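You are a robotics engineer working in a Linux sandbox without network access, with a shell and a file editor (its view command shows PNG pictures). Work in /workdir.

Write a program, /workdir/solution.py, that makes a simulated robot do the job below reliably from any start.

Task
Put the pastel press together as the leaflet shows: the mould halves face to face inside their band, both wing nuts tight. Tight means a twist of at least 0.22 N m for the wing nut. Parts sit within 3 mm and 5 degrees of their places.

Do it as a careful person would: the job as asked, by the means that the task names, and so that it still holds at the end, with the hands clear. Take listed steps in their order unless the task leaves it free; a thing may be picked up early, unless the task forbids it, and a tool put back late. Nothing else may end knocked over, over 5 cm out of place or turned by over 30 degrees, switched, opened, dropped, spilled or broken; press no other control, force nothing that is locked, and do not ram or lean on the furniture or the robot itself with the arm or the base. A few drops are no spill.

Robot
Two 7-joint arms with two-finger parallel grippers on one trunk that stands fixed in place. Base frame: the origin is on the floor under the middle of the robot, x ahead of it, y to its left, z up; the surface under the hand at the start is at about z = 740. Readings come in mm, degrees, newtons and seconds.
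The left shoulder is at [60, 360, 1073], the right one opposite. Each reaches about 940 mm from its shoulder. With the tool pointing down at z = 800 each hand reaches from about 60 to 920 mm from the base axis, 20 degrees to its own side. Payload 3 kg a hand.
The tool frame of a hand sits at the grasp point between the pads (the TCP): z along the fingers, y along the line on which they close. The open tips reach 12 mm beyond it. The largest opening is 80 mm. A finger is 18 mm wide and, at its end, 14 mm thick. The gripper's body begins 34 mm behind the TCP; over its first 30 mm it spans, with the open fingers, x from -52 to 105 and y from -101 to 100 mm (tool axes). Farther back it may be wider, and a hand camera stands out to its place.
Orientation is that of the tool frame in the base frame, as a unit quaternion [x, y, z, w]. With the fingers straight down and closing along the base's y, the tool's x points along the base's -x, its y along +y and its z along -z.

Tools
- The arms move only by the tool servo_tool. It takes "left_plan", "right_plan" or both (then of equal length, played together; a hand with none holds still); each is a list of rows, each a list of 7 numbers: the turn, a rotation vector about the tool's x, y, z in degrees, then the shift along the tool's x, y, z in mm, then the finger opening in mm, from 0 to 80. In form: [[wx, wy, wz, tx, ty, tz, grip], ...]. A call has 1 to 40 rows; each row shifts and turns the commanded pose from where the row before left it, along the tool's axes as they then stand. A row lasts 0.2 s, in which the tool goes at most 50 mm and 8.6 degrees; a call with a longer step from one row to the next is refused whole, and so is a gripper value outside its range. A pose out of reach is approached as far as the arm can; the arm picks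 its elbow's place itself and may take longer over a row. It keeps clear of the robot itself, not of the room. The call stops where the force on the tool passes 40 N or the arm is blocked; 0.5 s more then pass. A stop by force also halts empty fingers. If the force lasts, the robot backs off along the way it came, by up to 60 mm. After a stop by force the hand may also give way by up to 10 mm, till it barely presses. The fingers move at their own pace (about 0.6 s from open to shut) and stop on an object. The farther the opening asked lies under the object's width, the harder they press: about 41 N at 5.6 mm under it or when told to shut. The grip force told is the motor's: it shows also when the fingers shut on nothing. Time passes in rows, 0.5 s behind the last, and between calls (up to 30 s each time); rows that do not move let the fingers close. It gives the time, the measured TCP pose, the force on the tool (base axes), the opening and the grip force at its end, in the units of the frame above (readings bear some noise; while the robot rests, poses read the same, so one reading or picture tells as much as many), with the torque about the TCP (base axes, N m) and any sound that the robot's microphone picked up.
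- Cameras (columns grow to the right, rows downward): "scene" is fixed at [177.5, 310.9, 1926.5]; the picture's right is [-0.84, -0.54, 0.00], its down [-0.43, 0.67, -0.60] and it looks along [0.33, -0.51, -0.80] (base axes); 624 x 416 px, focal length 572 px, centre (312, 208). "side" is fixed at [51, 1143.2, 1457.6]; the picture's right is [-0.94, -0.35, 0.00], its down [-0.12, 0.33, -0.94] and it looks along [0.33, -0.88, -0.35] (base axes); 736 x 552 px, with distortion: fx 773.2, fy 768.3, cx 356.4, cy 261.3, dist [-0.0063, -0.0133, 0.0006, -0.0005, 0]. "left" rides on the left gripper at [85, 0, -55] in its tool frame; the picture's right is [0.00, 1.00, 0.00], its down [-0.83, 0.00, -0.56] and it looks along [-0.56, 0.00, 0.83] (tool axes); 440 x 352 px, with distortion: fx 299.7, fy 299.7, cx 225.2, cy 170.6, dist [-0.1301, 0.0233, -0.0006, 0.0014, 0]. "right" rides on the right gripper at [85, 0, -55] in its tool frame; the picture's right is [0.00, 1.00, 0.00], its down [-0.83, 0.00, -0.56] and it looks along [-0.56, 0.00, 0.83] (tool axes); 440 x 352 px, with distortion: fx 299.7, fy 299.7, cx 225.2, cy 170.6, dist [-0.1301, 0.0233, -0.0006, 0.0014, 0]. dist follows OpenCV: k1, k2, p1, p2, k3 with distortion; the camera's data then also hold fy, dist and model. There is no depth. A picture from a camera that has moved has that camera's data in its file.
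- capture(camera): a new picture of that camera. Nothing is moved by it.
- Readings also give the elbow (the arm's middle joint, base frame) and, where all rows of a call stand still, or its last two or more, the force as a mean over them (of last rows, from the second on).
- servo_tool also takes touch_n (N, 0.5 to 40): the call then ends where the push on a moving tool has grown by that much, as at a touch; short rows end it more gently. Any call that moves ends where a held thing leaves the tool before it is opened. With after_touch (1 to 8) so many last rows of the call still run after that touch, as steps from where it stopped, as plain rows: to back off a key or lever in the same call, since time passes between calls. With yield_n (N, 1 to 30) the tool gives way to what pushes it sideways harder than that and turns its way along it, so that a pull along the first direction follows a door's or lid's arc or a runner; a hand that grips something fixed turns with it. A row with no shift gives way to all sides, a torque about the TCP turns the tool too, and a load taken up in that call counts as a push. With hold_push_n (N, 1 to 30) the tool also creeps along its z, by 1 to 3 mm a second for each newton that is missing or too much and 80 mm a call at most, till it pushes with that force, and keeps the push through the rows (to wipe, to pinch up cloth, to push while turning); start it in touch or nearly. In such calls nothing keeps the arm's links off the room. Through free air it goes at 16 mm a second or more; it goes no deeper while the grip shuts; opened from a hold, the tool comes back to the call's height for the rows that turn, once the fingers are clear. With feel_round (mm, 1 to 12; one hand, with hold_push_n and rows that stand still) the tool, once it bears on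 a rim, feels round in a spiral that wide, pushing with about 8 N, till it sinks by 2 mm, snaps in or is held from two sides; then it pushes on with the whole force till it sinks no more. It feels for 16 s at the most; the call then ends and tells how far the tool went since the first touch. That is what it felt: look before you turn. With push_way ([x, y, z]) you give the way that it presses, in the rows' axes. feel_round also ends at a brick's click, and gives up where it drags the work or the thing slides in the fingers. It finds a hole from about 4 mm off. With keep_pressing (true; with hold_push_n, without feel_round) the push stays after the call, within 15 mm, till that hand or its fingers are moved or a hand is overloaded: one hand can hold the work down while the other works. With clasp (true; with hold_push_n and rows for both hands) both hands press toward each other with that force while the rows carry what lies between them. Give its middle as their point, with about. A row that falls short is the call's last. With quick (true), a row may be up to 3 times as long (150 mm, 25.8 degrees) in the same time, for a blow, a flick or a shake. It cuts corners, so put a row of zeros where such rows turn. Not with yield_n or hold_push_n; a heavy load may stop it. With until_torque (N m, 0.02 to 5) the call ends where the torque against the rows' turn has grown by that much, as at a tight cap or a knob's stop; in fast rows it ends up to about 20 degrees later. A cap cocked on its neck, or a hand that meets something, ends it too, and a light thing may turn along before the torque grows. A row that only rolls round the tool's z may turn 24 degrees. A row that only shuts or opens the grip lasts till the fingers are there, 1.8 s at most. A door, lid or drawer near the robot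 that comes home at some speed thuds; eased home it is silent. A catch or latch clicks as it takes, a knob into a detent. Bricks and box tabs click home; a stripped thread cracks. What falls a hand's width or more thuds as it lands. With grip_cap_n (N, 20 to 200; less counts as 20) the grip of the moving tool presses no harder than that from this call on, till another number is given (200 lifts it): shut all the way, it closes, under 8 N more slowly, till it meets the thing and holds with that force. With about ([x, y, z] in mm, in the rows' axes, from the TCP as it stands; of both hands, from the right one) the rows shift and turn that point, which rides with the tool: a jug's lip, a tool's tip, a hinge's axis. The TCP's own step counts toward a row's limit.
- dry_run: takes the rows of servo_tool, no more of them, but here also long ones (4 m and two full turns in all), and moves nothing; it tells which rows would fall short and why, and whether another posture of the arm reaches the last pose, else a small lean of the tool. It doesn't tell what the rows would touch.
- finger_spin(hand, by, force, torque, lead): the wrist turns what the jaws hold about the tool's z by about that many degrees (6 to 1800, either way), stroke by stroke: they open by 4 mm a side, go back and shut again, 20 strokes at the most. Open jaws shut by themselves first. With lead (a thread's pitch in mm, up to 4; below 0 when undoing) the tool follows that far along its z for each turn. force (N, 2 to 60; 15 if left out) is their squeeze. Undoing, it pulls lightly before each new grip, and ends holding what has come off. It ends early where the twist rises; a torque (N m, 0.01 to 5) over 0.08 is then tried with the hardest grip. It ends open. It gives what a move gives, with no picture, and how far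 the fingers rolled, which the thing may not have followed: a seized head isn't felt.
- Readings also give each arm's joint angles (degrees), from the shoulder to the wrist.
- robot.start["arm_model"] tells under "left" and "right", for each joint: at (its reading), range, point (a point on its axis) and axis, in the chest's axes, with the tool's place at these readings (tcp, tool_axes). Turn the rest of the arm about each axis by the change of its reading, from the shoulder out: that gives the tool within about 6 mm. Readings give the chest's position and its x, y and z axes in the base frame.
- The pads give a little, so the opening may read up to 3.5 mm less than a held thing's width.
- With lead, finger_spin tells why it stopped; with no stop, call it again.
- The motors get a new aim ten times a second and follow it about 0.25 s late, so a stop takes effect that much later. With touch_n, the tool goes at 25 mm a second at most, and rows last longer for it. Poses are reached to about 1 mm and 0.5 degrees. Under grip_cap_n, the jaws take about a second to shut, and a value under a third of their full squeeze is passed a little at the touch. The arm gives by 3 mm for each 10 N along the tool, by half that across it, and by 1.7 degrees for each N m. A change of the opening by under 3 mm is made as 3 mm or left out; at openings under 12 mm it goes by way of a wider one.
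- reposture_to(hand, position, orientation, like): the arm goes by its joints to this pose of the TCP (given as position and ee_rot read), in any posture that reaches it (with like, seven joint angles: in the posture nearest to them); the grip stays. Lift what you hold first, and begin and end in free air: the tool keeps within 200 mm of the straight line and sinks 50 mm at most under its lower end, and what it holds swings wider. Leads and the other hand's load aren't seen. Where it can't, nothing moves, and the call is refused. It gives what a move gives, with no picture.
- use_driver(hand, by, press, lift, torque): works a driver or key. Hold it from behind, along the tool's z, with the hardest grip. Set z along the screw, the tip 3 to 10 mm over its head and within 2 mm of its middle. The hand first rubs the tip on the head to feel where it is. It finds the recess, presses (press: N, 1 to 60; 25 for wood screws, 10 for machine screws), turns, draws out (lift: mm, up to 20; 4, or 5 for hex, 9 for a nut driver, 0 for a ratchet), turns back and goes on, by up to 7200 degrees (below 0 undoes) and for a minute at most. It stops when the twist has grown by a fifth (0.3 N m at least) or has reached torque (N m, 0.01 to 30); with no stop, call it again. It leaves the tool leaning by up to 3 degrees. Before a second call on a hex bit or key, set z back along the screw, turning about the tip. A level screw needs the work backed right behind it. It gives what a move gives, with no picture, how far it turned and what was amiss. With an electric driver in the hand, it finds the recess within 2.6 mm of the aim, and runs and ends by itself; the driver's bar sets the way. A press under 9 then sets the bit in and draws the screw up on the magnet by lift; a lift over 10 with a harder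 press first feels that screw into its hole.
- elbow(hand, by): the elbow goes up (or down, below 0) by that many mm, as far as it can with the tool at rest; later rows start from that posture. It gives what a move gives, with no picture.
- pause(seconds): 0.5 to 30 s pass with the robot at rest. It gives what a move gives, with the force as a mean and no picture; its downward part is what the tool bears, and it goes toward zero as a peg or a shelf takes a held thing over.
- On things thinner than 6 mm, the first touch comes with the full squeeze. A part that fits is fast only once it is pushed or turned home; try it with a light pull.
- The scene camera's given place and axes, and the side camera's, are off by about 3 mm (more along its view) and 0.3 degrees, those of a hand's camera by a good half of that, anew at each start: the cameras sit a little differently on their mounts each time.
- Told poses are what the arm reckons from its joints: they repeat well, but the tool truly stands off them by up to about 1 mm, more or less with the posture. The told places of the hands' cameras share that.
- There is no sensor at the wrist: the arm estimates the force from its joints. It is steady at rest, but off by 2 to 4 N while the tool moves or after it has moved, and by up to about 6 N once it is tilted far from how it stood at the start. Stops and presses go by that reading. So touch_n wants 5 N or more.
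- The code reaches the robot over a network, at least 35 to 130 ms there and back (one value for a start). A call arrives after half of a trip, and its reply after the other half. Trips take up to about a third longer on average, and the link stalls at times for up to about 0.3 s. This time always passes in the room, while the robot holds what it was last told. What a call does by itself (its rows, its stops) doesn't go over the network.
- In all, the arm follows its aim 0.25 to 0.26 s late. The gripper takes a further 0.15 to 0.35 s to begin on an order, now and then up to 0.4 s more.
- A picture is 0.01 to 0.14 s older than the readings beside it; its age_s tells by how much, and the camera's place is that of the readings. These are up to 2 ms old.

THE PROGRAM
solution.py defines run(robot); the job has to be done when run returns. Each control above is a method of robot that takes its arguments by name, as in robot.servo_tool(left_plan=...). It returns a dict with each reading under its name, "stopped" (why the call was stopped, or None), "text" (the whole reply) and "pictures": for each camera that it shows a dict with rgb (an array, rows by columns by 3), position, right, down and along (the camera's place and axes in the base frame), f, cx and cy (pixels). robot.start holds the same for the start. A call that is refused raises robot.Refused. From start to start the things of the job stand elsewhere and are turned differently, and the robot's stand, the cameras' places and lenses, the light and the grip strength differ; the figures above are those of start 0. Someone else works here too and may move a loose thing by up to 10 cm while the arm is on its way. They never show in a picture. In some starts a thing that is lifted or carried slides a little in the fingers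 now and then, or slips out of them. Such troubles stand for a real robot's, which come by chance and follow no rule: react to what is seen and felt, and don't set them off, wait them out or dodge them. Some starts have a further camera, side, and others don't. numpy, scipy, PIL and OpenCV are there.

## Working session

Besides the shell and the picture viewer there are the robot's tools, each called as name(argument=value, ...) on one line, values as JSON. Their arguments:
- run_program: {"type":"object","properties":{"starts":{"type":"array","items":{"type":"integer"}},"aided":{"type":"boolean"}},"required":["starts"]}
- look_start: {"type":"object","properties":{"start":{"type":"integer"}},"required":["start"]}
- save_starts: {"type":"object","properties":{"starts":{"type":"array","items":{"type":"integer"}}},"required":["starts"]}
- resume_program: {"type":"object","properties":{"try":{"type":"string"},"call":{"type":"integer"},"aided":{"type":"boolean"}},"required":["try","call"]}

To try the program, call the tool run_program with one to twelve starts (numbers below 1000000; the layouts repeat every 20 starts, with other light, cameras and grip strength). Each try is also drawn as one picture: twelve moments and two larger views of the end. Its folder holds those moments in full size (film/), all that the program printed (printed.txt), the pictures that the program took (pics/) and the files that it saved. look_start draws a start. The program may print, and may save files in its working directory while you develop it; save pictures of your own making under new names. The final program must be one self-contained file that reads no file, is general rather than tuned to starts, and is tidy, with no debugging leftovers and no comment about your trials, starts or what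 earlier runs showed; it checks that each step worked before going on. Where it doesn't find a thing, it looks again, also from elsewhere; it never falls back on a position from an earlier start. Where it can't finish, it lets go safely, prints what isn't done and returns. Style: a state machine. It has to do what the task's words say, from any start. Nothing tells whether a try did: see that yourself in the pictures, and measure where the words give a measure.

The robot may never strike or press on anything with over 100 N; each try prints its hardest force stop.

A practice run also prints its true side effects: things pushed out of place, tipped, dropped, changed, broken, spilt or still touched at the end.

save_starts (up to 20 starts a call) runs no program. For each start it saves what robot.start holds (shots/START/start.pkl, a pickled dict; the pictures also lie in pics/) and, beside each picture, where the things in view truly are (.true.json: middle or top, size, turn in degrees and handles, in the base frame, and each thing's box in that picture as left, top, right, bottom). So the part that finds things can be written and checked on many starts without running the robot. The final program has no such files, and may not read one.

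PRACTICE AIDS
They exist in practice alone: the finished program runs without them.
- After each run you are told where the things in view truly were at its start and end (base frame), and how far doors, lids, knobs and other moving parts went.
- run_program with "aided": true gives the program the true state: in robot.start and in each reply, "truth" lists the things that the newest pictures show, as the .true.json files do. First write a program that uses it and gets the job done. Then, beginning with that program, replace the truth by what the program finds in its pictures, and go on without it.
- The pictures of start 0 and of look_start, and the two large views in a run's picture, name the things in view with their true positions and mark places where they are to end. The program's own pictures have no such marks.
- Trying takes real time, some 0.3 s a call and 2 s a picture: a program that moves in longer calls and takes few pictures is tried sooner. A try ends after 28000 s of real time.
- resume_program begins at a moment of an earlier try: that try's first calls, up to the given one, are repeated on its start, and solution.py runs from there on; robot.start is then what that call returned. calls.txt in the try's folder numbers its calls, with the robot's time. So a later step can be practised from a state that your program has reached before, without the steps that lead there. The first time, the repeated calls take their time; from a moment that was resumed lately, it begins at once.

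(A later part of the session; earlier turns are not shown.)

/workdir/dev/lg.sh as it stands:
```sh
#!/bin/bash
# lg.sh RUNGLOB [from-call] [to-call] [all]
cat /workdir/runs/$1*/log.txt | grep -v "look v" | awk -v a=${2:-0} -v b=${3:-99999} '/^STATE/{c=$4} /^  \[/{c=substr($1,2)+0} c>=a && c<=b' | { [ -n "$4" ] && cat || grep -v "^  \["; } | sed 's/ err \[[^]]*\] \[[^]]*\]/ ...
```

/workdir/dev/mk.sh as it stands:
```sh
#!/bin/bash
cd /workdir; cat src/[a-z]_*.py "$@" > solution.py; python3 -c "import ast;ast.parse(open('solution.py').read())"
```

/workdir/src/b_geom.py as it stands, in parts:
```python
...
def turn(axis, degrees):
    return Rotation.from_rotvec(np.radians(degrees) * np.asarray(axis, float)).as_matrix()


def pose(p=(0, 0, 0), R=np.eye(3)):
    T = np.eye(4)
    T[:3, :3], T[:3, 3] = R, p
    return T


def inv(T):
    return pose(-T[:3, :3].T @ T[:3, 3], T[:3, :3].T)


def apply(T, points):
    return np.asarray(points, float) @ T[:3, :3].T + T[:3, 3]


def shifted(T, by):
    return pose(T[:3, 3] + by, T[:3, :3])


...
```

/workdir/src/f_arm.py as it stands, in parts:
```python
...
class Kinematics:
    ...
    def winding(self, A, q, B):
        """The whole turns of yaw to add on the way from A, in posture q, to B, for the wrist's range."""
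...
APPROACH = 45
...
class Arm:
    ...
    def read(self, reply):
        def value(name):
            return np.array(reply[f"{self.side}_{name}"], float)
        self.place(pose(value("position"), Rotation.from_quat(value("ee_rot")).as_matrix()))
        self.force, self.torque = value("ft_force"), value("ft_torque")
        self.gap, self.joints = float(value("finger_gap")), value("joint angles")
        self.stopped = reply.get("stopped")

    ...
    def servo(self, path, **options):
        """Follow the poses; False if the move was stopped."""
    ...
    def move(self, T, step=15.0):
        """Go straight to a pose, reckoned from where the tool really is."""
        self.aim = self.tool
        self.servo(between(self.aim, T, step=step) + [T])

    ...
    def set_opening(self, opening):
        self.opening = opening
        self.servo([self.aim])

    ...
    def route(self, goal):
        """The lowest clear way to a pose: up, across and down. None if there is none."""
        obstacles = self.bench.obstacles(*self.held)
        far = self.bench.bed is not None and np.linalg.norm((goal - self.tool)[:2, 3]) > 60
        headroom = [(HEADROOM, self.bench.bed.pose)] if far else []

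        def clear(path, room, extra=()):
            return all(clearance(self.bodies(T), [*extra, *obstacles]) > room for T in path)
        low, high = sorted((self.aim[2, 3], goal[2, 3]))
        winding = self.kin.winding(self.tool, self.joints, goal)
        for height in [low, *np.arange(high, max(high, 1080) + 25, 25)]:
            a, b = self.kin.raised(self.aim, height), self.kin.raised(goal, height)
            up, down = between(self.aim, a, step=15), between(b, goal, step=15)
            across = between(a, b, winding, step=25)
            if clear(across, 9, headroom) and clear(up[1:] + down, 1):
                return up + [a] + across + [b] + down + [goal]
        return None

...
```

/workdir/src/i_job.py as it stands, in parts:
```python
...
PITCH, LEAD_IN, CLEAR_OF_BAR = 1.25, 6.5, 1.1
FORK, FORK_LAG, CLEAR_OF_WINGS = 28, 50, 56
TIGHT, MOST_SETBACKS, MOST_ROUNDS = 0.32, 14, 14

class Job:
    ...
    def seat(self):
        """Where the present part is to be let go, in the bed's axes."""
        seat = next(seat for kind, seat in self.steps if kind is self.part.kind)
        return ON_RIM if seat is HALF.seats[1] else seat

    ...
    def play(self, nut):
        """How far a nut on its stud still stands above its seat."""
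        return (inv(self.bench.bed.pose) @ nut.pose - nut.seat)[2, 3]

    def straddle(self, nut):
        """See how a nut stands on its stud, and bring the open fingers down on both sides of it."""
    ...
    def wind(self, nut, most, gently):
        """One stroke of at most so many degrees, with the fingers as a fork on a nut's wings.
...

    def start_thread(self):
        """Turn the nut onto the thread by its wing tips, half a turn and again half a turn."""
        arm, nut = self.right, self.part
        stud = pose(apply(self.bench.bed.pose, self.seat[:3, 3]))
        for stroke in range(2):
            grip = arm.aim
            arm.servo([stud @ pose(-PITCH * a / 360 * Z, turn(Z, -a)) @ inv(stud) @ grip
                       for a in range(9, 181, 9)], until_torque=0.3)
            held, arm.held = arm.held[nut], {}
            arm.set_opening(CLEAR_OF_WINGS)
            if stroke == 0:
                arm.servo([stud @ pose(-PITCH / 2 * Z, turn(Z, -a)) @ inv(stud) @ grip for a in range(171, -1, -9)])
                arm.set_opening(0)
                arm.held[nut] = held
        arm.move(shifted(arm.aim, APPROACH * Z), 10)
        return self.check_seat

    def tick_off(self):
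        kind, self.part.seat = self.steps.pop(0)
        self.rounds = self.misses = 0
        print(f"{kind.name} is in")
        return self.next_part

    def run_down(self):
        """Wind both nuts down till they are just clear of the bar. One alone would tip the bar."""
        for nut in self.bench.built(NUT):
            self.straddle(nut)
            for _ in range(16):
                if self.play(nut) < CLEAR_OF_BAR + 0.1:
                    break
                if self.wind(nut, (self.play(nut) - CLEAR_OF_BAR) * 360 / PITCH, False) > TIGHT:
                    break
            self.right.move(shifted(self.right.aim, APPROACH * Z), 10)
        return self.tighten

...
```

```bash
cd /workdir; cat src/g_find.py; cut -c1-200 src/d_view.py; cat dev/log.py dev/st.py dev/ws.py
```

```text
# ---------------------------------------------------------------------------------- finding

TABLE, SEEN = 740, 0.46
STAYS_LEVEL, RESTS = (0, 0, 0, 3000, 3000, 0), (0, 0, 50, 3000, 3000, 0)


class Overhead:
    """What several views show of level edges, gathered on a stack of planes above a patch of table."""
    CELL, RISE, PLANES, RIM = 3.0, 5.5, 16, 34

    def __init__(self, views, lo, hi):
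        self.corner = np.array([*lo, TABLE], float)
        self.count = np.ceil((np.asarray(hi) - lo) / self.CELL).astype(int)
        cells = np.moveaxis(np.mgrid[:self.count[0] + 2 * self.RIM, :self.count[1] + 2 * self.RIM, :1], 0, -1)
        grid = (cells[:, :, 0] - [self.RIM, self.RIM, 0]) * self.CELL + self.corner
        self.maps = np.zeros((self.PLANES, 13, *grid.shape[:2]), np.float32)
        for view, k in itertools.product(views, range(self.PLANES)):
            pixels = view.project(grid + k * self.RISE * Z).astype(np.float32)
            for total, image in zip(self.maps[k], view.level_evidence):
                total += cv2.remap(image, pixels, None, cv2.INTER_LINEAR)
        self.maps = self.maps[:, :12] / (self.maps[:, 12:] + 0.3)
        self.maps -= 0.8 * self.maps.mean(1, keepdims=True)

    def scores(self, points, tangents):
        """The mean evidence for a set of edge points, standing on each cell of the four lowest planes."""
        cells = np.rint(points / [self.CELL, self.CELL, self.RISE]).astype(int) + [self.RIM, self.RIM, 0]
        ways = np.rint(np.arctan2(tangents[:, 1], tangents[:, 0]) * 12 / np.pi).astype(int) % 12
        total = np.zeros((4, *self.count), np.float32)
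        for (i, j, k), way in zip(cells, ways):
            total += self.maps[k:k + 4, way, i:i + self.count[0], j:j + self.count[1]]
        return total / len(cells)

    def candidates(self, kind, stance, most):
        """The likeliest poses of a part in one stance, each with its score."""
        shape = kind.shape
        rest = pose(-stance @ shape.middle * [1, 1, 0] - Z * (shape.cloud @ stance[2]).min(), stance)
        points, tangents = shape.outline(apply(inv(rest), 350 * Z))
        points, tangents = apply(rest, points), tangents @ stance.T
        usable = np.flatnonzero((np.abs(tangents[:, 2]) < 0.5) & (points[:, 2] < (self.PLANES - 4) * self.RISE))
        usable = usable[np.linspace(0, len(usable) - 1, 48).astype(int)]
        lengthwise = np.abs(tangents[usable] @ stance[:, 0]) > 0.9
        groups = [usable[lengthwise], usable[~lengthwise]] if shape.radius > 45 else [usable]
        spins = [heading(T[:, 0]) % 360 for T in kind.twins[1:] if T[2, 2] > 0 and stance is UPRIGHT]
        best, yaws = np.zeros((2, 4, *self.count), np.float32)
        for yaw in np.arange(0, min(spins, default=360), min(15, 260 / shape.radius)):
            R = turn(Z, yaw)
            score = np.prod([self.scores(points[g] @ R.T, tangents[g] @ R.T).clip(0) for g in groups], 0)
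            yaws[score > best] = yaw
            best = np.maximum(best, score)
        top, found = best.max(0), []
        for _ in range(most):
            i, j = np.unravel_index(top.argmax(), top.shape)
            k = best[:, i, j].argmax()
            place = self.corner + [i * self.CELL, j * self.CELL, k * self.RISE]
            found.append((top[i, j], pose(place, turn(Z, yaws[k, i, j])) @ rest))
            cv2.circle(top, (int(j), int(i)), 5, 0, -1)
        return found


def best_views(shape, T, views, others, most=4):
    """The views that show most of a shape, and from nearest."""
    middle = apply(T, shape.middle)
    near = [v for v in views if v.inside(v.project(middle), -40)]
    worth = [len(v.edges(shape, T, others)[0]) / np.linalg.norm(v.eye - middle) for v in near]
    return [near[k] for k in np.argsort(worth)[::-1][:most] if worth[k] > 0.3 * max(worth)]


def wobbles(kind, T):
    """The turns by which a part that leans on something may differ from a guess."""
    if kind is NUT:
        side = unit(np.cross(Z, T[:3, 2])) if T[2, 2] < 0.9 else T[:3, 0]
        return [turn(side, a) @ turn(T[:3, 2], b) for a in both_ways(0, 15, 30, 45) for b in both_ways(0, 17, 34)]
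    return [turn(T[:3, 0], a) @ turn(T[:3, 1], b) for a in both_ways(0, 9, 18) for b in both_ways(0, 4, 8, 12)]


def squared(kind, T):
    """The pose put into the nearest of the kind's stances, about its middle."""
    ups = [(stance @ twin[:3, :3])[2] for stance in kind.stances for twin in kind.twins]
    if kind is PLUNGER:
        across = unit(T[2, :3] * [1, 1, 0])
        ups = [up[2] * Z + np.hypot(*up[:2]) * across for up in ups]
    up = max(ups, key=lambda up: up @ T[2, :3])
    pivot = apply(T, kind.shape.middle)
    return pose(pivot, swing(T[:3, :3] @ up, Z)) @ pose(-pivot) @ T


def confirmed(kind, guess, views, others):
    """The fitted pose near a guess, with its likeness. It is askew only where that clearly fits better."""
    views = best_views(kind.shape, guess, views, others)

    def square_fit(T):
        T = fit(kind.shape, squared(kind, T), views, others, STAYS_LEVEL)
        return likeness(kind.shape, T, views, others), T
    square = best = square_fit(guess)
    if apart(guess, squared(kind, guess))[1] > 3:
        T = fit(kind.shape, guess, views, others)
        best = max(square, (likeness(kind.shape, T, views, others), T), key=first)
    if best[0] < 0.25 or square[0] > 0.72:
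        return square
    like, T = seek(kind.shape, best[1], views, others, lattice((3, 3, 4.5), 1.5), wobbles(kind, best[1]))
    square = max(square, square_fit(T), key=first)
    return (like, T) if like > square[0] + 0.1 else square


def find_bed(overhead, views):
    """The bed, with its y pointing away from the robot."""
    guesses = overhead.candidates(BED, UPRIGHT, 4)
    like, T = max((confirmed(BED, guess, views, ()) for _, guess in guesses), key=first)
    if like < SEEN:
        return None
    T = pose(T[:3, 3], turn(Z, wrap(heading(T[:3, 0]) + 90, 180) - 90))
    return Part(BED, fit(BED.shape, T, best_views(BED.shape, T, views, ()), stiff=STAYS_LEVEL))


def find_leaflet(bench, views):
    """The leaflet, which stands behind the board."""
    guess = bench.bed.pose @ pose([180, 116, -BOARD_THICKNESS])
    shifts = lattice((90, 14, 0), 2, guess[:3, :3])
    turns = [turn(Z, a) for a in both_ways(0, 1, 2, 3)]
    return Part(LEAFLET, seek(LEAFLET.shape, guess, views, bench.sights(), shifts, turns, stiff=RESTS)[1])


def vacant(bench, kind, T, *skip):
    """Whether a part could rest at a pose without being in something else."""
    cloud = apply(T, kind.shape.cloud)
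    shared = any(part.kind.shape.encloses(apply(inv(part.pose), cloud + lift * Z)) > 0.3
                 for part in [bench.bed] + bench.loose() if part not in skip for lift in (0, 12))
    return not shared and -7 < clearance([(kind.shape, T)], bench.obstacles(*skip)) < 6


def sightings(bench, overhead, views, kind, tries, *skip):
    """Poses at which the views may show a part of a kind, each with its likeness; the best first."""
    guesses = sorted((c for stance in kind.stances for c in overhead.candidates(kind, stance, 4 * tries)), key=first)
    tried = itertools.islice((T for _, T in reversed(guesses) if vacant(bench, kind, T, *skip)), tries)
    found = [confirmed(kind, T, views, bench.sights(*skip)) for T in tried]
    return sorted((s for s in found if vacant(bench, kind, s[1], *skip)), key=first, reverse=True)


def recognise(bench, part, views, reach):
    """Where the views show a part, at or within reach of its last pose, and its likeness there."""
    like, T = confirmed(part.kind, part.pose, views, bench.sights(part))
    overhead = Overhead(views, part.middle[:2] - reach, part.middle[:2] + reach)
    rivals = [(score - 0.04, other) for score, other in sightings(bench, overhead, views, part.kind, 3, part)]
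    return max([(like, T)] + rivals, key=first)

# ---------------------------------------------------------------------------------- seeing

MOUNT = pose([85, 0, -55], turn(Y, -34.24) @ turn(Z, 90))
FAINT_EDGE = 0.018
TWELVE = arc(0, 0, 1, 0, 165, 11)


def told_frame(picture):
    axes = np.array([picture[k] for k in ("right", "down", "along")], float).T
    return pose(picture["position"], Rotation.from_matrix(axes).as_matrix())


class View:
    """A hand camera's picture; frame is the camera's pose (right, down, along)."""

    def __init__(self, picture, tool, mount, fingers):
        self.tool, self.frame, self.blockers = tool, tool @ mount, [(fingers, tool)]
        self.focal = np.array([picture["f"], picture.get("fy", picture["f"])])
        self.centre = np.array([picture["cx"], picture["cy"]])
        self.dist = np.array(picture.get("dist", np.zeros(5)), float)
        self.rgb = cv2.GaussianBlur(picture["rgb"].astype(np.float32), (0, 0), 0.6)
        self.size = np.array(self.rgb.shape[1::-1])
        grey = self.rgb.mean(2)
        smooth = cv2.GaussianBlur(self.rgb, (0, 0), 0.8)
        mixed = np.dstack([grey, 1.6 * (smooth[..., 0] - smooth[..., 2]),
                           1.6 * (smooth[..., 0] - smooth[..., 1])])
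        level = cv2.GaussianBlur(grey, (0, 0), 6)[..., None] + 25
        self.gx, self.gy = (cv2.Scharr(mixed, -1, *d) / (32 * level) for d in ((1, 0), (0, 1)))

    @property
    def eye(self):
        return self.frame[:3, 3]

    def project(self, points):
        c = (points - self.eye) @ self.frame[:3, :3]
        depth = np.maximum(c[..., 2], 1.0)
        x, y = (c[..., 0] / depth).clip(-1.6, 1.6), (c[..., 1] / depth).clip(-1.6, 1.6)
        k1, k2, p1, p2 = self.dist[:4]
        r2 = x * x + y * y
        k = 1 + r2 * (k1 + k2 * r2)
        return np.stack([x * k + 2 * p1 * x * y + p2 * (r2 + 2 * x * x),
                         y * k + 2 * p2 * x * y + p1 * (r2 + 2 * y * y)], -1) * self.focal + self.centre

    def inside(self, pixels, border=3):
        return ((pixels >= border) & (pixels < self.size - 1 - border)).all(-1)

    def read(self, image, pixels):
        """The image's values at pixels given as rows x columns x 2."""
        return cv2.remap(image, pixels.astype(np.float32), None, cv2.INTER_LINEAR,
                         borderMode=cv2.BORDER_REPLICATE)

    def edges(self, shape, T, others=()):
        """The shape's edge points that should show in this picture, and their directions."""
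        points, tangents = shape.outline(apply(inv(T), self.eye))
        world = apply(T, points)
        seen = self.inside(self.project(world))
        for other, place in [*others, *self.blockers]:
            if seen.any():
                back = inv(place)
                seen[seen] = ~other.hides(apply(back, world[seen]), apply(back, self.eye))
        return points[seen], tangents[seen]

    def normals(self, world, tangents):
        """Where edge points fall in the picture, and the directions across their edges."""
        pixels = self.project(world)
        along = unit(self.project(world + 0.3 * tangents) - pixels)
        return pixels, along[..., ::-1] * [1, -1]

    def strength(self, pixels, normal, offsets):
        """How sharp an edge runs the expected way, at offsets across each expected edge."""
        spots = pixels[:, None] + offsets[None, :, None] * normal[:, None]
        nx, ny = normal[:, 0, None, None], normal[:, 1, None, None]
        side = normal[:, None, ::-1] * [1, -1]
        gx, gy = (sum(self.read(g, spots + s * side) for s in (-1, 0, 1)) / 3 for g in (self.gx, self.gy))
        across = np.sum((gx * nx + gy * ny) ** 2, 2)
        return np.sqrt(across) * (across / (np.sum(gx * gx + gy * gy, 2) + 1e-9)) ** 2

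    @cached_property
    def tensor(self):
        return [cv2.GaussianBlur(np.sum(a * b, 2), (0, 0), 1.0)
                for a, b in ((self.gx, self.gx), (self.gx, self.gy), (self.gy, self.gy))]

    def edge_map(self, c, s):
        """How surely an edge runs near each pixel, across the direction (c, s)."""
        xx, xy, yy = self.tensor
        across = (c * c * xx + 2 * c * s * xy + s * s * yy).astype(np.float32)
        sharp = across * (across / (xx + yy + 1e-9)) ** 6
        return cv2.GaussianBlur(sharp / (sharp + FAINT_EDGE ** 2), (0, 0), 0.8)

    @cached_property
    def evidence(self):
        """Edge maps for twelve directions in the picture."""
        return np.array([self.edge_map(c, s) for c, s in TWELVE])

    @cached_property
    def level_evidence(self):
        """Edge maps for level edges of twelve headings, and a last map that is 0 on the fingers."""
        x, y = np.meshgrid(*((np.arange(n) - c) / f for n, c, f in zip(self.size, self.centre, self.focal)))
        free = np.ones(x.shape, np.float32)
        for shape, T in self.blockers:
            for side in (1, -1):
                finger = apply(T, shape.cloud[shape.cloud[:, 1] * side > 0])
                cv2.fillConvexPoly(free, cv2.convexHull(self.project(finger).astype(np.int32)), 0)
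        free = cv2.erode(free, np.ones((7, 7)))
        maps = []
        for dx, dy, dz in TWELVE @ self.frame[:2, :3]:
            normal = unit(np.dstack([dy - y * dz, x * dz - dx]))
            maps.append(cv2.dilate(self.edge_map(normal[..., 0], normal[..., 1]), np.ones((3, 3))) * free)
        return maps + [free]

    def score(self, pixels, normal):
        """The mean evidence for sets of edge points (sets x points x 2) with common directions."""
        way = np.rint(np.arctan2(normal[:, 1], normal[:, 0]) * 12 / np.pi).astype(int) % 12
        u, v = np.moveaxis(np.rint(pixels).astype(int).clip(0, self.size - 1), -1, 0)
        return self.evidence[way, v, u].mean(-1)


def match_edges(view, pixels, normal, reach):
    """For each expected edge point: the offset in pixels to the edge seen, and its weight."""
    offsets = np.arange(-np.ceil(2 * reach + 1), np.ceil(2 * reach + 1) + 0.1, 0.5)
    s = view.strength(pixels, normal, offsets)
    left, mid, right = s[:, :-2], s[:, 1:-1], s[:, 2:]
    peak = (mid > left) & (mid >= right)
    where = offsets[1:-1] + 0.25 * (right - left) / np.maximum(2 * mid - left - right, 1e-9) * peak
    sure = mid ** 2 / (mid ** 2 + FAINT_EDGE ** 2)
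    merit = peak * sure * mid ** 0.3 * np.exp(-0.5 * (where / reach) ** 2)
    rows, best = np.arange(len(s)), merit.argmax(1)
    offset = where[rows, best]
    return offset, (peak * sure)[rows, best] / (1 + (offset / reach) ** 2) ** 2


def fit(shape, T, views, others=(), stiff=(0,) * 6, axes=np.eye(3), reaches=(4, 3, 2, 1.5, 1, 1)):
    """Move a pose till the shape's edges lie on those in the pictures.

    stiff holds it to where it began: weights for shifts along and turns about the given axes.
    """
    start, both = T, np.kron(np.eye(2), axes)
    spring = both @ np.diag(stiff) @ both.T
    for k, reach in enumerate(reaches):
        if k % 2 == 0:
            seen = [view.edges(shape, T, others) for view in views]
        pivot = apply(T, shape.middle)
        H = np.diag([0.05] * 3 + [0.05 * (shape.radius / 57) ** 2] * 3)
        g = np.zeros(6)
        for view, (points, tangents) in zip(views, seen):
            if len(points) < 6:
                continue
            world = apply(T, points)
            pixels, normal = view.normals(world, tangents @ T[:3, :3].T)
            offset, weight = match_edges(view, pixels, normal, reach)
            slide = np.stack([np.sum((view.project(world + 0.1 * a) - pixels) * normal, 1) * 10
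                              for a in (X, Y, Z)], 1)
            J = np.hstack([slide, np.radians(np.cross(world - pivot, slide))])
            H += J.T @ (J * weight[:, None])
            g += J.T @ (weight * offset)
        miss = np.concatenate([apply(start, shape.middle) - pivot, rotvec(start[:3, :3] @ T[:3, :3].T)])
        step = np.linalg.solve(H + spring, g + spring @ miss)
        T = pose(pivot + step[:3], turn(step[3:], 1)) @ pose(-pivot) @ T
    return T


def likeness(shape, T, views, others=()):
    """The share of a shape's visible edges that the views bear out. It can't much exceed the share
    of the edges across its length, so that a few long straight lines don't pass for a part."""
    borne, count = np.zeros(2), np.full(2, 8.0)
    for view in views:
        points, tangents = view.edges(shape, T, others)
        if len(points) >= 6:
            pixels, normal = view.normals(apply(T, points), tangents @ T[:3, :3].T)
            lengthwise = (np.abs(tangents[:, 0]) > 0.9).astype(int)
            borne += np.bincount(lengthwise, match_edges(view, pixels, normal, 1.5)[1], 2)
            count += np.bincount(lengthwise, minlength=2)
    return min(borne.sum() / count.sum(), 1.15 * borne[0] / count[0])


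def lattice(reaches, step, axes=np.eye(3)):
    """Shifts on a grid that reaches so far along each of the axes."""
    lines = [step * np.arange(-round(r / step), round(r / step) + 1) for r in reaches]
    return np.array(list(itertools.product(*lines))) @ axes.T


def seek(shape, T, views, others, shifts, turns, **hold):
    """Try a pose with all shifts and turns, and fit the likeliest. Gives the likeness and the pose."""
    pivot, tried = apply(T, shape.middle), []
    for R in turns:
        guess, total = pose(pivot, R) @ pose(-pivot) @ T, np.zeros(len(shifts))
        for view in views:
            points, tangents = view.edges(shape, guess, others)
            if len(points) >= 6:
                few = slice(None, None, len(points) // 100 + 1)
                world = apply(guess, points[few])
                normal = view.normals(world, tangents[few] @ guess[:3, :3].T)[1]
                total += view.score(view.project(world + shifts[:, None]), normal)
        tried.append((total.max(), shifted(guess, shifts[total.argmax()])))
    starts = [T] + [guess for _, guess in sorted(tried, key=first, reverse=True)[:3]]
    fits = [fit(shape, start, views, others, **hold) for start in starts]
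    return max(((likeness(shape, F, views, others) + 0.03 * (F is fits[0]), F) for F in fits), key=first)


def true_mount(view):
    """A hand camera's pose on its tool, from where it sees its own open fingers; or None."""
    view = copy.copy(view)
    view.frame, view.blockers = MOUNT, []
    shifts = lattice((3.75, 3.75, 7.5), 0.75, MOUNT[:3, :3])
    normal = view.normals(FINGERS.points, FINGERS.tangents)[1]
    best = shifts[view.score(view.project(FINGERS.points + shifts[:, None]), normal).argmax()]
    T = fit(FINGERS, pose(best), [view], stiff=[0, 0, 0, 100, 100, 100], reaches=(2, 1.5, 1, 1, 1, 1))
    return inv(T) @ MOUNT if likeness(FINGERS, T, [view]) > 0.45 else None


# ---- development hooks
import pickle as _pk, time as _tm
np.set_printoptions(precision=2, suppress=True, linewidth=200)
_LOG = open('log.txt', 'w'); _N = [0, 0]
def log(*a):
    print(*a, file=_LOG, flush=True)
def fmt(T):
    y, l = yaw_and_lean(T[:3, :3]); return f'{T[:3,3].round(2)} yaw {y:.2f} lean {l[:2].round(2)}'
def pfmt(T):
    return f'{T[:3,3].round(2)} rv {rotvec(T[:3,:3]).round(2)}'
_servo = Arm.servo
def _logged_servo(self, path, **o):
    ok = _servo(self, path, **o)
    E = self.tool[:3, 3] - path[-1][:3, 3]; r = rotvec(self.tool[:3, :3] @ path[-1][:3, :3].T)
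    log(f'  [{_N[1]}] {self.side[0]} n{len(path)} {o or ""} -> {fmt(self.tool)} err {E} {r} F {self.force} Tq {self.torque} gap {self.gap} q {self.joints.round().astype(int)}', self.extra)
    return ok
Arm.servo = _logged_servo
_read = Arm.read
def _logged_read(self, reply):
    _read(self, reply)
    self.extra = [l[:260] for l in reply.get('text', '').split('\n') if not l.startswith(('left', 'right', 'chest', 'clock'))] or ''
    self.truth = reply.get('truth'); self.clock = reply.get('clock')
Arm.read = _logged_read
class Spy:
    def __init__(self, robot):
        self._r = robot; self.start = robot.start; self.Refused = robot.Refused; self.last = None
    def __getattr__(self, name):
        f = getattr(self._r, name)
        def call(**k):
            _N[1] += 1; self.last = f(**k); return self.last
        return call
_look = Arm.look
def _logged_look(self):
    read = self.tool; v = _look(self); v.tool = self.tool; r = self.robot.last; _N[0] += 1; v.n = _N[0]; v.truth = r.get('truth')
    _pk.dump(dict(pic=r['pictures'][self.side], tool=v.tool, frame=v.frame, mount=self.mount, gap=self.gap, truth=v.truth, read=read,
                  parts=[(p.kind.name, p.pose, p in self.held) for p in self.bench.parts]), open(f'v{_N[0]:03d}.pkl', 'wb'))
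    log(f'  [{_N[1]}] look v{_N[0]} tool-read {(v.tool - read)[:3,3]}')
    return v
Arm.look = _logged_look

def _note(self, tag, value, T):
    rel = '' if self.bench.bed is None else pfmt(inv(self.bench.bed.pose) @ T)
    H = [pfmt(inv(a.tool) @ T) for a in self.arms if a.held]
    log(f'NOTE {tag} {value*100:.0f} v{_N[0]} {rel} tilt {angle(T[:3,2],Z):.1f}', *H)
Job.note = _note
def _wrap(name):
    f = getattr(Job, name)
    def g(self):
        log(f'STATE {name} call {_N[1]}', self.part.kind.name if self.part else '')
        if name in ('next_part', 'locate', 'choose', 'run_down', 'tighten'):
            ps = self.bench.parts
            _pk.dump(dict(parts=[(p.kind.name, p.pose, p.seat) for p in ps], part=ps.index(self.part) if self.part in ps else None, steps=len(self.steps), state=name,
                          arms=[(a.mount, a.offset, a.opening) for a in self.arms], start={k: self.robot.start[k] for k in ('arm_model', 'chest position', 'chest axes')}), open(f'state_{_N[1]:04d}_{name}.pkl', 'wb'))
        try:
            return f(self)
        except Exception as e:
            log('SETBACK', name, repr(e))
            raise
    g.__name__ = name; setattr(Job, name, g)
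for _n in 'survey next_part locate search choose push pick set_down build_in check_seat join start_thread run_down tick_off tighten recover finish'.split(): _wrap(_n)
_print = print
def print(*a, **k):
    if 'file' in k: return _print(*a, **k)
    log('PRINT', *a)
    if not str(a[0]).endswith(' is in'): _print(*a)
def run(robot):
    robot = Spy(robot)
    if 'STATE' not in globals(): return Job(robot).run()
    import base64
    S = _pk.loads(base64.b64decode(STATE)); K = {k.name: k for k in KIT + [BED, LEAFLET]}
    st = dict(robot.pause(seconds=0.5)); st.update(S['start']); st['pictures'] = {s: robot.capture(camera=s)['pictures'][s] for s in ('left', 'right')}
    robot.start = st; job = Job(robot); B = job.bench
    for n, T, seat in S['parts']:
        p = Part(K[n], T); p.seat = seat; B.parts.append(p)
    B.bed = [p for p in B.parts if p.kind is BED][0]
    for a, (a.mount, a.offset, a.opening) in zip(job.arms, S['arms']) if False else []: pass
    for a, m in zip(job.arms, S['arms']): a.mount, a.offset, a.opening = m
    job.steps = job.steps[len(job.steps) - S['steps']:]; job.part = None if S['part'] is None else B.parts[S['part']]; job.surveys = 1
    real = job.survey
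    def first_state():
        job.survey = real; return getattr(job, S['state'])
    job.survey = first_state; job.run()
import sys,pickle,base64,glob
f=sorted(glob.glob(f'/workdir/runs/{sys.argv[1]}*/state_{int(sys.argv[2]):04d}_*.pkl'))[-1]; print(f)
open('/workdir/tmp/state.py','w').write('\nSTATE = %r\n'%base64.b64encode(open(f,'rb').read()))
import sys; sys.path.insert(0,'/workdir/dev')
from dbg import *
use('a','b','c','d','e','f','g','h','i')
np.set_printoptions(precision=1, suppress=True, linewidth=200)
K={k.name:k for k in KIT+[BED,LEAFLET]}
class Rb: Refused=KeyError
def world(run,call):
    d=glob.glob(f'/workdir/runs/{run}*')[0]; S=load(sorted(glob.glob(f'{d}/state_{call:04d}_*.pkl'))[-1])
    r=Rb(); r.start=load(f'/workdir/shots/{int(d.split("start")[-1])%20}/start.pkl'); r.start.update(S['start']); job=Job(r); B=job.bench
    for n,T,seat in S['parts']:
        p=Part(K[n],T); p.seat=seat; B.parts.append(p)
    B.bed=[p for p in B.parts if p.kind is BED][0]
    for a,m in zip(job.arms,S['arms']): a.mount,a.offset,a.opening=m
    job.steps=job.steps[len(job.steps)-S['steps']:]; job.part=None if S['part'] is None else B.parts[S['part']]
    return job
def tl(T): y,l=yaw_and_lean(T[:3,:3]); return f'{T[:3,3]} y{y:.0f} {l[:2]}'
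def put(arm,T): arm.tool=arm.aim=T; arm.joints=arm.kin.posture(T)
```

```bash
cd /workdir; ls runs | tail -12; for f in runs/*/log.txt; do n=$(grep -c "left the tool" $f); [ $n -gt 0 ] && echo "== $f" && grep -B4 "left the tool" $f | grep -v "look v" | grep -v "^--" | sed 's/ err \[[^]]*\] \[[^]]*\]//; s/  */ /g; s/ F \[.*gap/ gap/; s/ q \[[^]]*\]//; s/ rv \[[^]]*\]//g' | cut -c1-170; done 2>/dev/null | head -90
```

```text
019_start213
019_start214
019_start215
019_start217
019_start218
020_start0
021_start0
022_start20
022_start21
022_start23
023_start20
023_start22
== runs/013_start0/log.txt
 [11] r n2 -> [ 578.2 -447.8 766.4] yaw 91.30 lean [-40.3 -0.87] gap 55.9 
 [13] r n1 -> [ 578.2 -448.3 767.5] yaw 91.21 lean [-40.11 -1. ] gap 40.6 
 [15] r n5 -> [ 577.8 -447.4 782.8] yaw 91.12 lean [-40.01 -1.05] gap 20.3 ['stopped in row 2 (right hand): the held thing left the tool; the commanded pose is now the me
== runs/016_start0/log.txt
 [84] r n2 -> [ 732. -229.6 872.2] yaw 66.90 lean [ 0.09 -0.35] gap 43.9 
TQ 1485 0.87 0.47 [ 2.3 3.9 -0.3] 872.2 
 [86] r n2 -> [ 731.4 -230.2 871.9] yaw 51.34 lean [-0.26 -0.51] gap 43.9 
TQ 1500 0.71 0.52 [-0.5 3.6 -4.2] 871.9 
 [88] r n2 -> [ 728.7 -228.5 873.3] yaw 33.83 lean [-0.71 -0.81] gap 27.8 ['stopped in row 2 (right hand): the held thing left the tool; the commanded pose is now the mea
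== runs/017_start0/log.txt
 [30] r n3 -> [ 731.9 -229.1 875.9] yaw -72.02 lean [ 0.09 -0.07] gap 28.6 
TQ -72.8 -72.0 0.7 0.55 28.6
[{'name': 'wing nut', 'centre': [732.0, -230.0, 870.0], 'size': [44.0, 18.0, 23.0], 'yaw': -20.0, 'tilt': 0, 'foot_top_z': [859.0, 882.0]}]
 [32] r n2 -> [ 731.7 -229. 876.1] yaw -65.25 lean [0.16 0.03] gap 28.6 ['stopped in row 2 (right hand): the held thing left the tool; the commanded pose is now the measu
FIT wing nut [ 598.99 -492.98 759.68] d [-0.03 -0.02 0.06] dr [-0.03 -0.14 -0.1 ] [array([ 0.69, 158. ])]
ROLL -3.9
 [79] r n6 {'touch_n': 8} -> [ 598.7 -478.2 768.5] yaw 92.16 lean [-39.91 -1.66] gap 55.6 
 [80] r n1 -> [ 598.9 -478.2 769. ] yaw 92.24 lean [-39.81 -1.44] gap 40.3 
 [81] r n4 -> [ 598.5 -478.1 783.4] yaw 91.98 lean [-39.56 -1.26] gap 29.1 ['stopped in row 2 (right hand): the held thing left the tool; the commanded pose is now the me
== runs/022_start20/log.txt
 [297] r n6 {'touch_n': 15} -> [ 740.6 -667.6 793.2] yaw 108.38 lean [9.7 3.05] gap 41.4 
NOTE hand 74 v83 [353.72 0.99 37.99] tilt 89.4 [-14. 0.08 6.71]
STATE set_down call 298 wing nut
 [299] r n33 -> [ 573.4 -268.7 844.9] yaw 6.32 lean [-0.54 -8.87] gap 2.1 ['stopped in row 23 (right hand): the held thing left the tool; the commanded pose is now the me
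== runs/023_start20/log.txt
 [183] r n6 {'touch_n': 15} -> [ 615.4 -559.5 831.1] yaw -0.80 lean [-0.34 0. ] gap 22.8 
NOTE hand 74 v52 [ 260.47 -116.49 29.93] tilt 0.5 [-0.88 -0.3 49.66]
STATE build_in call 184 plunger
 [185] r n23 -> [ 693.6 -389.1 913.9] yaw -59.23 lean [-0.31 -0.09] gap 0.0 ['heard: thud', 'stopped in row 15 (right hand): the held thing left the tool; the commanded p
SETBACK build_in Setback("the right arm didn't get there: stopped in row 15 (right hand): the held thing left the tool; the commanded pose is now the measured one")
PRINT setback in build_in: the right arm didn't get there: stopped in row 15 (right hand): the held thing left the tool; the commanded pose is now the measured one
== runs/023_start22/log.txt
 [58] r n2 -> [657.9 73.8 839.6] yaw -20.85 lean [ 0.05 -0.36] gap 31.8 
 [59] r n2 -> [658.2 73.6 832.9] yaw -20.73 lean [-0.09 0.13] gap 31.8 
 [60] r n8 {'touch_n': 9} -> [658.8 73.1 806.2] yaw -20.73 lean [-0.09 0.13] gap 31.8 
 [61] r n1 -> [658.9 73. 806.2] yaw -20.73 lean [-0.09 0.13] gap 17.8 
 [62] r n6 {'touch_n': 15} -> [658.3 73.1 836. ] yaw -20.73 lean [-0.09 0.13] gap 0.0 ['stopped in row 6 (right hand): the held thing left the tool; the commanded pose is
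 [118] r n6 {'touch_n': 15} -> [510.3 85.5 797.8] yaw 16.44 lean [-0.13 0.1 ] gap 47.0 
NOTE hand 65 v35 [-288.01 -210.85 29.8 ] tilt 0.1 [-14.81 -0.02 15.22]
STATE build_in call 119 band
 [120] r n32 -> [575. 0.1 922.4] yaw 37.56 lean [-0.04 0.11] gap 7.0 ['heard: thud', 'stopped in row 15 (right hand): the held thing left the tool; the commanded pose is 
SETBACK build_in Setback("the right arm didn't get there: stopped in row 15 (right hand): the held thing left the tool; the commanded pose is now the measured one")
PRINT setback in build_in: the right arm didn't get there: stopped in row 15 (right hand): the held thing left the tool; the commanded pose is now the measured one
 [230] r n6 {'touch_n': 15} -> [ 760.6 -539.5 831.9] yaw -6.19 lean [0. 0.] gap 22.6 
NOTE hand 73 v64 [338.91 29.69 29.76] tilt 0.1 [-1.17 0.01 50.15]
STATE build_in call 231 plunger
 [232] r n29 -> [ 742. -306.9 941.4] yaw -63.76 lean [ 0.07 -0.32] gap 0.0 ['heard: thud', 'stopped in row 19 (right hand): the held thing left the tool; the commanded po
SETBACK build_in Setback("the right arm didn't get there: stopped in row 19 (right hand): the held thing left the tool; the commanded pose is now the measured one")
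PRINT setback in build_in: the right arm didn't get there: stopped in row 19 (right hand): the held thing left the tool; the commanded pose is now the measured one
 [650] r n2 -> [ 733.7 -131.1 876.4] yaw -49.90 lean [-0.1 0.05] gap 28.1 
 [651] r n46 {'until_torque': 0.22} -> [ 733.9 -131.1 876.4] yaw -56.31 lean [-0.1 0.05] gap 27.8 ['stopped in row 9 (right hand): the torque grew by the amount asked; th
 [652] r n2 -> [ 733.9 -131.1 876.4] yaw -56.97 lean [-0.1 0.05] gap 28.5 
 [653] r n39 {'until_torque': 0.22} -> [ 733.9 -131.1 876.4] yaw -57.13 lean [-0.1 0.05] gap 28.1 ['stopped in row 3 (right hand): the torque grew by the amount asked; th
 [654] r n2 -> [ 733.8 -131. 876.4] yaw -56.82 lean [-0.1 0.05] gap 22.6 ['stopped in row 1 (right hand): the held thing left the tool; the commanded pose is now the meas
```

```bash
cd /workdir; cp -r src tmp/src_bak3; python3 - <<'E'
import re
def sub(f,a,b):
    s=open(f).read(); assert s.count(a)==1,(f,a,s.count(a)); open(f,'w').write(s.replace(a,b))
sub('src/f_arm.py','self.kin.winding(self.tool, self.joints, goal)','self.kin.winding(self.aim, self.joints, goal)')
s=open('src/i_job.py').read()
a=s.index('    def start_thread(self):'); b=s.index('    def tick_off(self):')
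s=s[:a]+'''    def start_thread(self):
        """Turn the nut onto the thread by its wing tips, half a turn."""
        arm, stud = self.right, pose(apply(self.bench.bed.pose, self.seat[:3, 3]))
        arm.servo([stud @ pose(-PITCH * a / 360 * Z, turn(Z, -a)) @ inv(stud) @ arm.aim
                   for a in range(9, 181, 9)], until_torque=0.5)
        arm.held = {}
        arm.set_opening(CLEAR_OF_WINGS)
        arm.move(shifted(arm.aim, APPROACH * Z), 10)
        return self.check_seat

'''+s[b:]
open('src/i_job.py','w').write(s)
sub('src/i_job.py','TIGHT, MOST_SETBACKS, MOST_ROUNDS = 0.32, 14, 14','TIGHT, MOST_SETBACKS, MOST_ROUNDS = 0.35, 14, 14')
sub('src/i_job.py','''        self.straddle(nut)
        goal = self.play(nut) - PITCH / 2
        firm = self.wind(nut, 180, True) > TIGHT
''','''        self.straddle(nut)
        if self.play(nut) > 2 * PITCH and self.rounds < 8:
            self.right.move(shifted(self.right.aim, APPROACH * Z), 10)
            return self.run_down
        goal = self.play(nut) - PITCH / 2
        firm = self.wind(nut, 180, True) > TIGHT
''')
E
dev/mk.sh dev/log.py; dev/lg.sh 023_start22 560 700 | head -70
```

```text
twist 4 v122 [69.5 -0.2 108.7] tilt 0.1
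twist 1 v122 [69.5 -0.2 108.3] tilt 0.1
> tighten call 575 wing nut
straddle 73 v123 [-69.9 -0.3 108.9] tilt 0.3
twist 3 v123 [-69.9 -0.3 108.4] tilt 0.3
twist 0 v123 [-69.9 -0.3 108.2] tilt 0.3
> tighten call 594 wing nut
straddle 70 v124 [69.6 -0.3 108.6] tilt 0.1
twist 4 v124 [69.6 -0.3 108.4] tilt 0.1
twist -2 v124 [69.6 -0.3 107.9] tilt 0.1
> tighten call 617 wing nut
straddle 72 v125 [-69.9 -0.4 108.3] tilt 0.2
twist 18 v125 [-69.9 -0.4 108.0] tilt 0.2
twist 52 v125 [-69.9 -0.4 107.9] tilt 0.2
> tighten call 656 wing nut
straddle 69 v126 [69.7 -0.4 108.0] tilt 0.1
twist 6 v126 [69.7 -0.4 107.8] tilt 0.1
twist 19 v126 [69.7 -0.4 107.6] tilt 0.1
> tighten call 690 wing nut
straddle 74 v127 [-69.7 -0.3 108.2 ] tilt 0.2
```

run_program(starts=[41,43,24,25,26,27])

```text
start 41: the program ran to its end; ended at 1571 s after 727 calls; force stops 0; side effects: none; picture: runs/024_start41/film.png
truly, at the start (base frame, mm): mould half middle [771.0, 133.0, 781.0], turned -131.0 degrees; mould half middle [761.0, 30.0, 781.0], turned -142.0 degrees; steel mould band middle [603.0, 100.0, 760.0], turned 17.0 degrees; red plunger guide middle [588.0, -200.0, 764.0], turned -90.0 degrees; beech plunger middle [652.0, -198.0, 776.0], turned 125.0 degrees; beech plunger middle [794.0, -591.0, 765.0], turned -169.0 degrees; beech plunger middle [725.0, -474.0, 776.0], turned 147.0 degrees; black press bar middle [683.0, -455.0, 758.0], turned -90.0 degrees; wing nut middle [533.0, -245.0, 760.0], turned -132.0 degrees; wing nut middle [549.0, -436.0, 760.0], turned 12.0 degrees; press board middle [673.0, -200.0, 752.0], turned -90.0 degrees; press bed middle [733.0, -200.0, 812.0], turned -90.0 degrees
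truly, at the end (base frame, mm): mould half middle [745.0, -200.0, 789.0], turned -90.0 degrees; mould half middle [722.0, -200.0, 789.0], turned 90.0 degrees; steel mould band middle [734.0, -200.0, 794.0], turned 90.0 degrees; red plunger guide middle [732.0, -200.0, 824.0], turned 90.0 degrees; beech plunger middle [733.0, -168.0, 819.0], turned 35.0 degrees; beech plunger middle [733.0, -230.0, 819.0], turned 97.0 degrees; beech plunger middle [733.0, -199.0, 819.0], turned 59.0 degrees; black press bar middle [733.0, -200.0, 852.0], turned 89.0 degrees; wing nut middle [733.0, -130.0, 870.0], turned 153.0 degrees; wing nut middle [733.0, -270.0, 870.0], turned 43.0 degrees
setback in set_down: the left arm didn't get there: stopped in row 16 (left hand): the held thing left the tool; the commanded pose is now the measured one
setback in build_in: the right arm didn't get there: stopped in row 4 (right hand): the held thing left the tool; the commanded pose is now the measured one
setback in set_down: the right arm didn't get there: stopped in row 14 (right hand): the held thing left the tool; the commanded pose is now the measured one
done

start 43: the program ran to its end; ended at 2130 s after 955 calls; force stops 0; side effects: none; picture: runs/024_start43/film.png
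truly, at the start (base frame, mm): mould half middle [820.0, 41.0, 781.0], turned 39.0 degrees; mould half middle [749.0, 20.0, 781.0], turned -90.0 degrees; steel mould band middle [612.0, 7.0, 760.0], turned 148.0 degrees; red plunger guide middle [638.0, -250.0, 764.0], turned -90.0 degrees; beech plunger middle [654.0, -416.0, 776.0], turned -105.0 degrees; beech plunger middle [576.0, -515.0, 776.0], turned -171.0 degrees; beech plunger middle [818.0, -612.0, 776.0], turned -23.0 degrees; black press bar middle [752.0, -516.0, 758.0], turned -78.0 degrees; wing nut middle [546.0, -328.0, 749.0], turned -179.0 degrees; wing nut middle [713.0, -636.0, 751.0], turned 169.0 degrees; press board middle [723.0, -250.0, 752.0], turned -90.0 degrees; press bed middle [783.0, -250.0, 812.0], turned -90.0 degrees
truly, at the end (base frame, mm): mould half middle [795.0, -251.0, 789.0], turned -91.0 degrees; mould half middle [773.0, -250.0, 789.0], turned 89.0 degrees; steel mould band middle [784.0, -250.0, 794.0], turned -91.0 degrees; red plunger guide middle [784.0, -250.0, 824.0], turned 89.0 degrees; beech plunger middle [784.0, -219.0, 819.0], turned 169.0 degrees; beech plunger middle [784.0, -250.0, 819.0], turned 95.0 degrees; beech plunger middle [784.0, -281.0, 819.0], turned -111.0 degrees; black press bar middle [784.0, -251.0, 852.0], turned 89.0 degrees; wing nut middle [784.0, -181.0, 870.0], turned -29.0 degrees; wing nut middle [783.0, -321.0, 870.0], turned 166.0 degrees
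setback in pick: the fingers met something on their way to the wing nut
done

start 24: the program ran to its end; ended at 521 s after 191 calls; force stops 0; side effects: none; picture: runs/024_start24/film.png
truly, at the start (base frame, mm): mould half middle [760.0, 125.0, 781.0], turned -75.0 degrees; mould half middle [705.0, 83.0, 781.0], turned -80.0 degrees; steel mould band middle [588.0, 70.0, 760.0], turned -90.0 degrees; red plunger guide middle [588.0, -200.0, 764.0], turned -90.0 degrees; beech plunger middle [815.0, -185.0, 776.0], turned 178.0 degrees; beech plunger middle [734.0, -498.0, 776.0], turned 146.0 degrees; beech plunger middle [704.0, -572.0, 776.0], turned 27.0 degrees; black press bar middle [683.0, -455.0, 758.0], turned -90.0 degrees; wing nut middle [537.0, -190.0, 760.0], turned 111.0 degrees; wing nut middle [627.0, -486.0, 760.0], turned -108.0 degrees
truly, at the end (base frame, mm): mould half middle [745.0, -198.0, 793.0], turned -90.0 degrees; mould half middle [723.0, -199.0, 789.0], turned 90.0 degrees; steel mould band middle [588.0, 70.0, 760.0], turned -90.0 degrees; red plunger guide middle [588.0, -200.0, 764.0], turned -90.0 degrees; beech plunger middle [597.0, -370.0, 776.0], turned 178.0 degrees; beech plunger middle [734.0, -498.0, 776.0], turned 146.0 degrees; beech plunger middle [704.0, -572.0, 776.0], turned 27.0 degrees; black press bar middle [683.0, -455.0, 758.0], turned -90.0 degrees; wing nut middle [538.0, -192.0, 760.0], turned 111.0 degrees; wing nut middle [627.0, -484.0, 760.0], turned -108.0 degrees
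setback in push: there is no way to get at the mould half
setback in push: there is no way to get at the mould half
setback in push: there is no way to get at the mould half
setback in push: there is no way to get at the mould half
setback in push: there is no way to get at the mould half
setback in push: there is no way to get at the mould half
setback in push: there is no way to get at the mould half
setback in push: there is no way to get at the mould half
setback in push: there is no way to get at the mould half
setback in push: there is no way to get at the mould half
setback in push: there is no way to get at the mould half
setback in push: there is no way to get at the mould half
not done: a mould half is not in its place
not done: a band is not in its place
not done: a guide is not in its place
not done: a plunger is not in its place
not done: a plunger is not in its place
not done: a plunger is not in its place
not done: a bar is not in its place
not done: a wing nut is not in its place
not done: a wing nut is not in its place
not done: the wing nuts are not both proved tight

start 25: the program ran to its end; ended at 731 s after 346 calls; force stops 1, the hardest at 40 N; side effects: pr board is still touched; pr plunger2 is still touched; picture: runs/024_start25/film.png
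truly, at the start (base frame, mm): mould half middle [801.0, 16.0, 781.0], turned 59.0 degrees; mould half middle [743.0, 16.0, 781.0], turned -90.0 degrees; steel mould band middle [588.0, 20.0, 760.0], turned -90.0 degrees; red plunger guide middle [588.0, -250.0, 764.0], turned -90.0 degrees; beech plunger middle [762.0, -392.0, 776.0], turned -32.0 degrees; beech plunger middle [635.0, -506.0, 776.0], turned -129.0 degrees; beech plunger middle [791.0, -656.0, 751.0], turned 67.0 degrees; black press bar middle [683.0, -505.0, 758.0], turned -90.0 degrees; wing nut middle [567.0, -409.0, 760.0], turned -46.0 degrees; wing nut middle [535.0, -524.0, 760.0], turned 105.0 degrees; press board middle [673.0, -250.0, 752.0], turned -90.0 degrees; press bed middle [733.0, -250.0, 812.0], turned -90.0 degrees; blue painting t-shirt middle [953.0, -72.0, 784.0], its own corners (two of the hem, then the upper outer ends) [[1047.0, -64.0, 744.0], [943.0, -90.0, 742.0], [1034.0, 57.0, 752.0], [1022.0, -132.0, 741.0]], the middle of its top edge [843.0, -40.0, 745.0], 12% lying open
truly, at the end (base frame, mm): mould half middle [745.0, -249.0, 789.0], turned -90.0 degrees; mould half middle [723.0, -249.0, 789.0], turned 90.0 degrees; steel mould band middle [734.0, -249.0, 794.0], turned -90.0 degrees; red plunger guide middle [734.0, -249.0, 824.0], turned 90.0 degrees; beech plunger middle [734.0, -218.0, 819.0], turned -101.0 degrees; beech plunger middle [734.0, -249.0, 819.0], turned 139.0 degrees; beech plunger middle [627.0, -245.0, 764.0], turned -10.0 degrees; black press bar middle [683.0, -505.0, 758.0], turned -90.0 degrees; wing nut middle [567.0, -409.0, 760.0], turned -46.0 degrees; wing nut middle [535.0, -524.0, 760.0], turned 105.0 degrees; press board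 middle [673.0, -250.0, 752.0], turned -90.0 degrees; press bed middle [733.0, -250.0, 812.0], turned -90.0 degrees; press leaflet middle [943.0, -441.0, 873.0], turned -90.0 degrees; blue painting t-shirt middle [953.0, -72.0, 784.0], its own corners (two of the hem, then the upper outer ends) [[1047.0, -64.0, 744.0], [943.0, -90.0, 742.0], [1034.0, 57.0, 752.0], [1022.0, -132.0, 741.0]], the middle of its top edge [843.0, -40.0, 745.0], 12% lying open
setback in build_in: the right arm didn't get there: stopped in row 7 (right hand): the held thing left the tool; the commanded pose is now the measured one
setback in build_in: the right arm didn't get there: stopped in row 5 (right hand): the held thing left the tool; the commanded pose is now the measured one
setback in set_down: something is in the way where the part was to go
setback in recover: something is in the way where the part was to go
setback in recover: something is in the way where the part was to go
setback in recover: something is in the way where the part was to go
setback in recover: something is in the way where the part was to go
setback in recover: something is in the way where the part was to go
setback in recover: something is in the way where the part was to go
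setback in recover: something is in the way where the part was to go
setback in recover: something is in the way where the part was to go
setback in recover: something is in the way where the part was to go
setback in recover: something is in the way where the part was to go
setback in recover: something is in the way where the part was to go
setback in recover: something is in the way where the part was to go
setback in finish: something is in the way where the part was to go
not done: a plunger is not in its place
not done: a bar is not in its place
not done: a wing nut is not in its place
not done: a wing nut is not in its place
not done: the wing nuts are not both proved tight

start 26: the program ran to its end; ended at 1600 s after 707 calls; force stops 0; side effects: none; picture: runs/024_start26/film.png
truly, at the start (base frame, mm): mould half middle [776.0, 142.0, 781.0], turned -124.0 degrees; mould half middle [790.0, 32.0, 781.0], turned -54.0 degrees; steel mould band middle [615.0, 76.0, 760.0], turned 77.0 degrees; red plunger guide middle [588.0, -200.0, 764.0], turned -90.0 degrees; beech plunger middle [672.0, -387.0, 776.0], turned 68.0 degrees; beech plunger middle [814.0, -504.0, 776.0], turned -65.0 degrees; beech plunger middle [736.0, -487.0, 776.0], turned -13.0 degrees; black press bar middle [672.0, -504.0, 758.0], turned -107.0 degrees; wing nut middle [525.0, -274.0, 760.0], turned 156.0 degrees; wing nut middle [550.0, -481.0, 760.0], turned 95.0 degrees; press board middle [673.0, -200.0, 752.0], turned -90.0 degrees; press bed middle [733.0, -200.0, 812.0], turned -90.0 degrees
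truly, at the end (base frame, mm): mould half middle [744.0, -200.0, 789.0], turned -91.0 degrees; mould half middle [722.0, -200.0, 789.0], turned 89.0 degrees; steel mould band middle [734.0, -200.0, 794.0], turned 89.0 degrees; red plunger guide middle [733.0, -200.0, 824.0], turned 89.0 degrees; beech plunger middle [734.0, -169.0, 819.0], turned -24.0 degrees; beech plunger middle [733.0, -230.0, 819.0], turned -151.0 degrees; beech plunger middle [733.0, -199.0, 819.0], turned -101.0 degrees; black press bar middle [733.0, -200.0, 852.0], turned 89.0 degrees; wing nut middle [734.0, -130.0, 870.0], turned -48.0 degrees; wing nut middle [732.0, -270.0, 870.0], turned -73.0 degrees
done

start 27: the program ran to its end; ended at 1457 s after 609 calls; force stops 0; side effects: none; picture: runs/024_start27/film.png
truly, at the start (base frame, mm): mould half middle [784.0, 70.0, 781.0], turned -90.0 degrees; mould half middle [694.0, 104.0, 781.0], turned -103.0 degrees; steel mould band middle [594.0, 94.0, 760.0], turned -56.0 degrees; red plunger guide middle [588.0, -200.0, 764.0], turned -90.0 degrees; beech plunger middle [785.0, -417.0, 776.0], turned 81.0 degrees; beech plunger middle [734.0, -514.0, 776.0], turned 51.0 degrees; beech plunger middle [525.0, -467.0, 776.0], turned 23.0 degrees; black press bar middle [683.0, -455.0, 758.0], turned -90.0 degrees; wing nut middle [528.0, -368.0, 760.0], turned -157.0 degrees; wing nut middle [618.0, -487.0, 760.0], turned 158.0 degrees; press board middle [673.0, -200.0, 752.0], turned -90.0 degrees; press bed middle [733.0, -200.0, 812.0], turned -90.0 degrees; blue painting t-shirt middle [953.0, -22.0, 784.0], its own corners (two of the hem, then the upper outer ends) [[1047.0, -14.0, 744.0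], [943.0, -40.0, 742.0], [1034.0, 107.0, 752.0], [1022.0, -82.0, 741.0]], the middle of its top edge [843.0, 10.0, 745.0], 12% lying open
truly, at the end (base frame, mm): mould half middle [723.0, -200.0, 789.0], turned 90.0 degrees; mould half middle [745.0, -200.0, 789.0], turned -90.0 degrees; steel mould band middle [734.0, -200.0, 794.0], turned 90.0 degrees; red plunger guide middle [734.0, -199.0, 824.0], turned 90.0 degrees; beech plunger middle [734.0, -168.0, 819.0], turned -3.0 degrees; beech plunger middle [734.0, -199.0, 819.0], turned -46.0 degrees; beech plunger middle [734.0, -230.0, 819.0], turned -63.0 degrees; black press bar middle [734.0, -201.0, 852.0], turned 90.0 degrees; wing nut middle [734.0, -130.0, 870.0], turned -9.0 degrees; wing nut middle [734.0, -270.0, 870.0], turned 59.0 degrees
done
```

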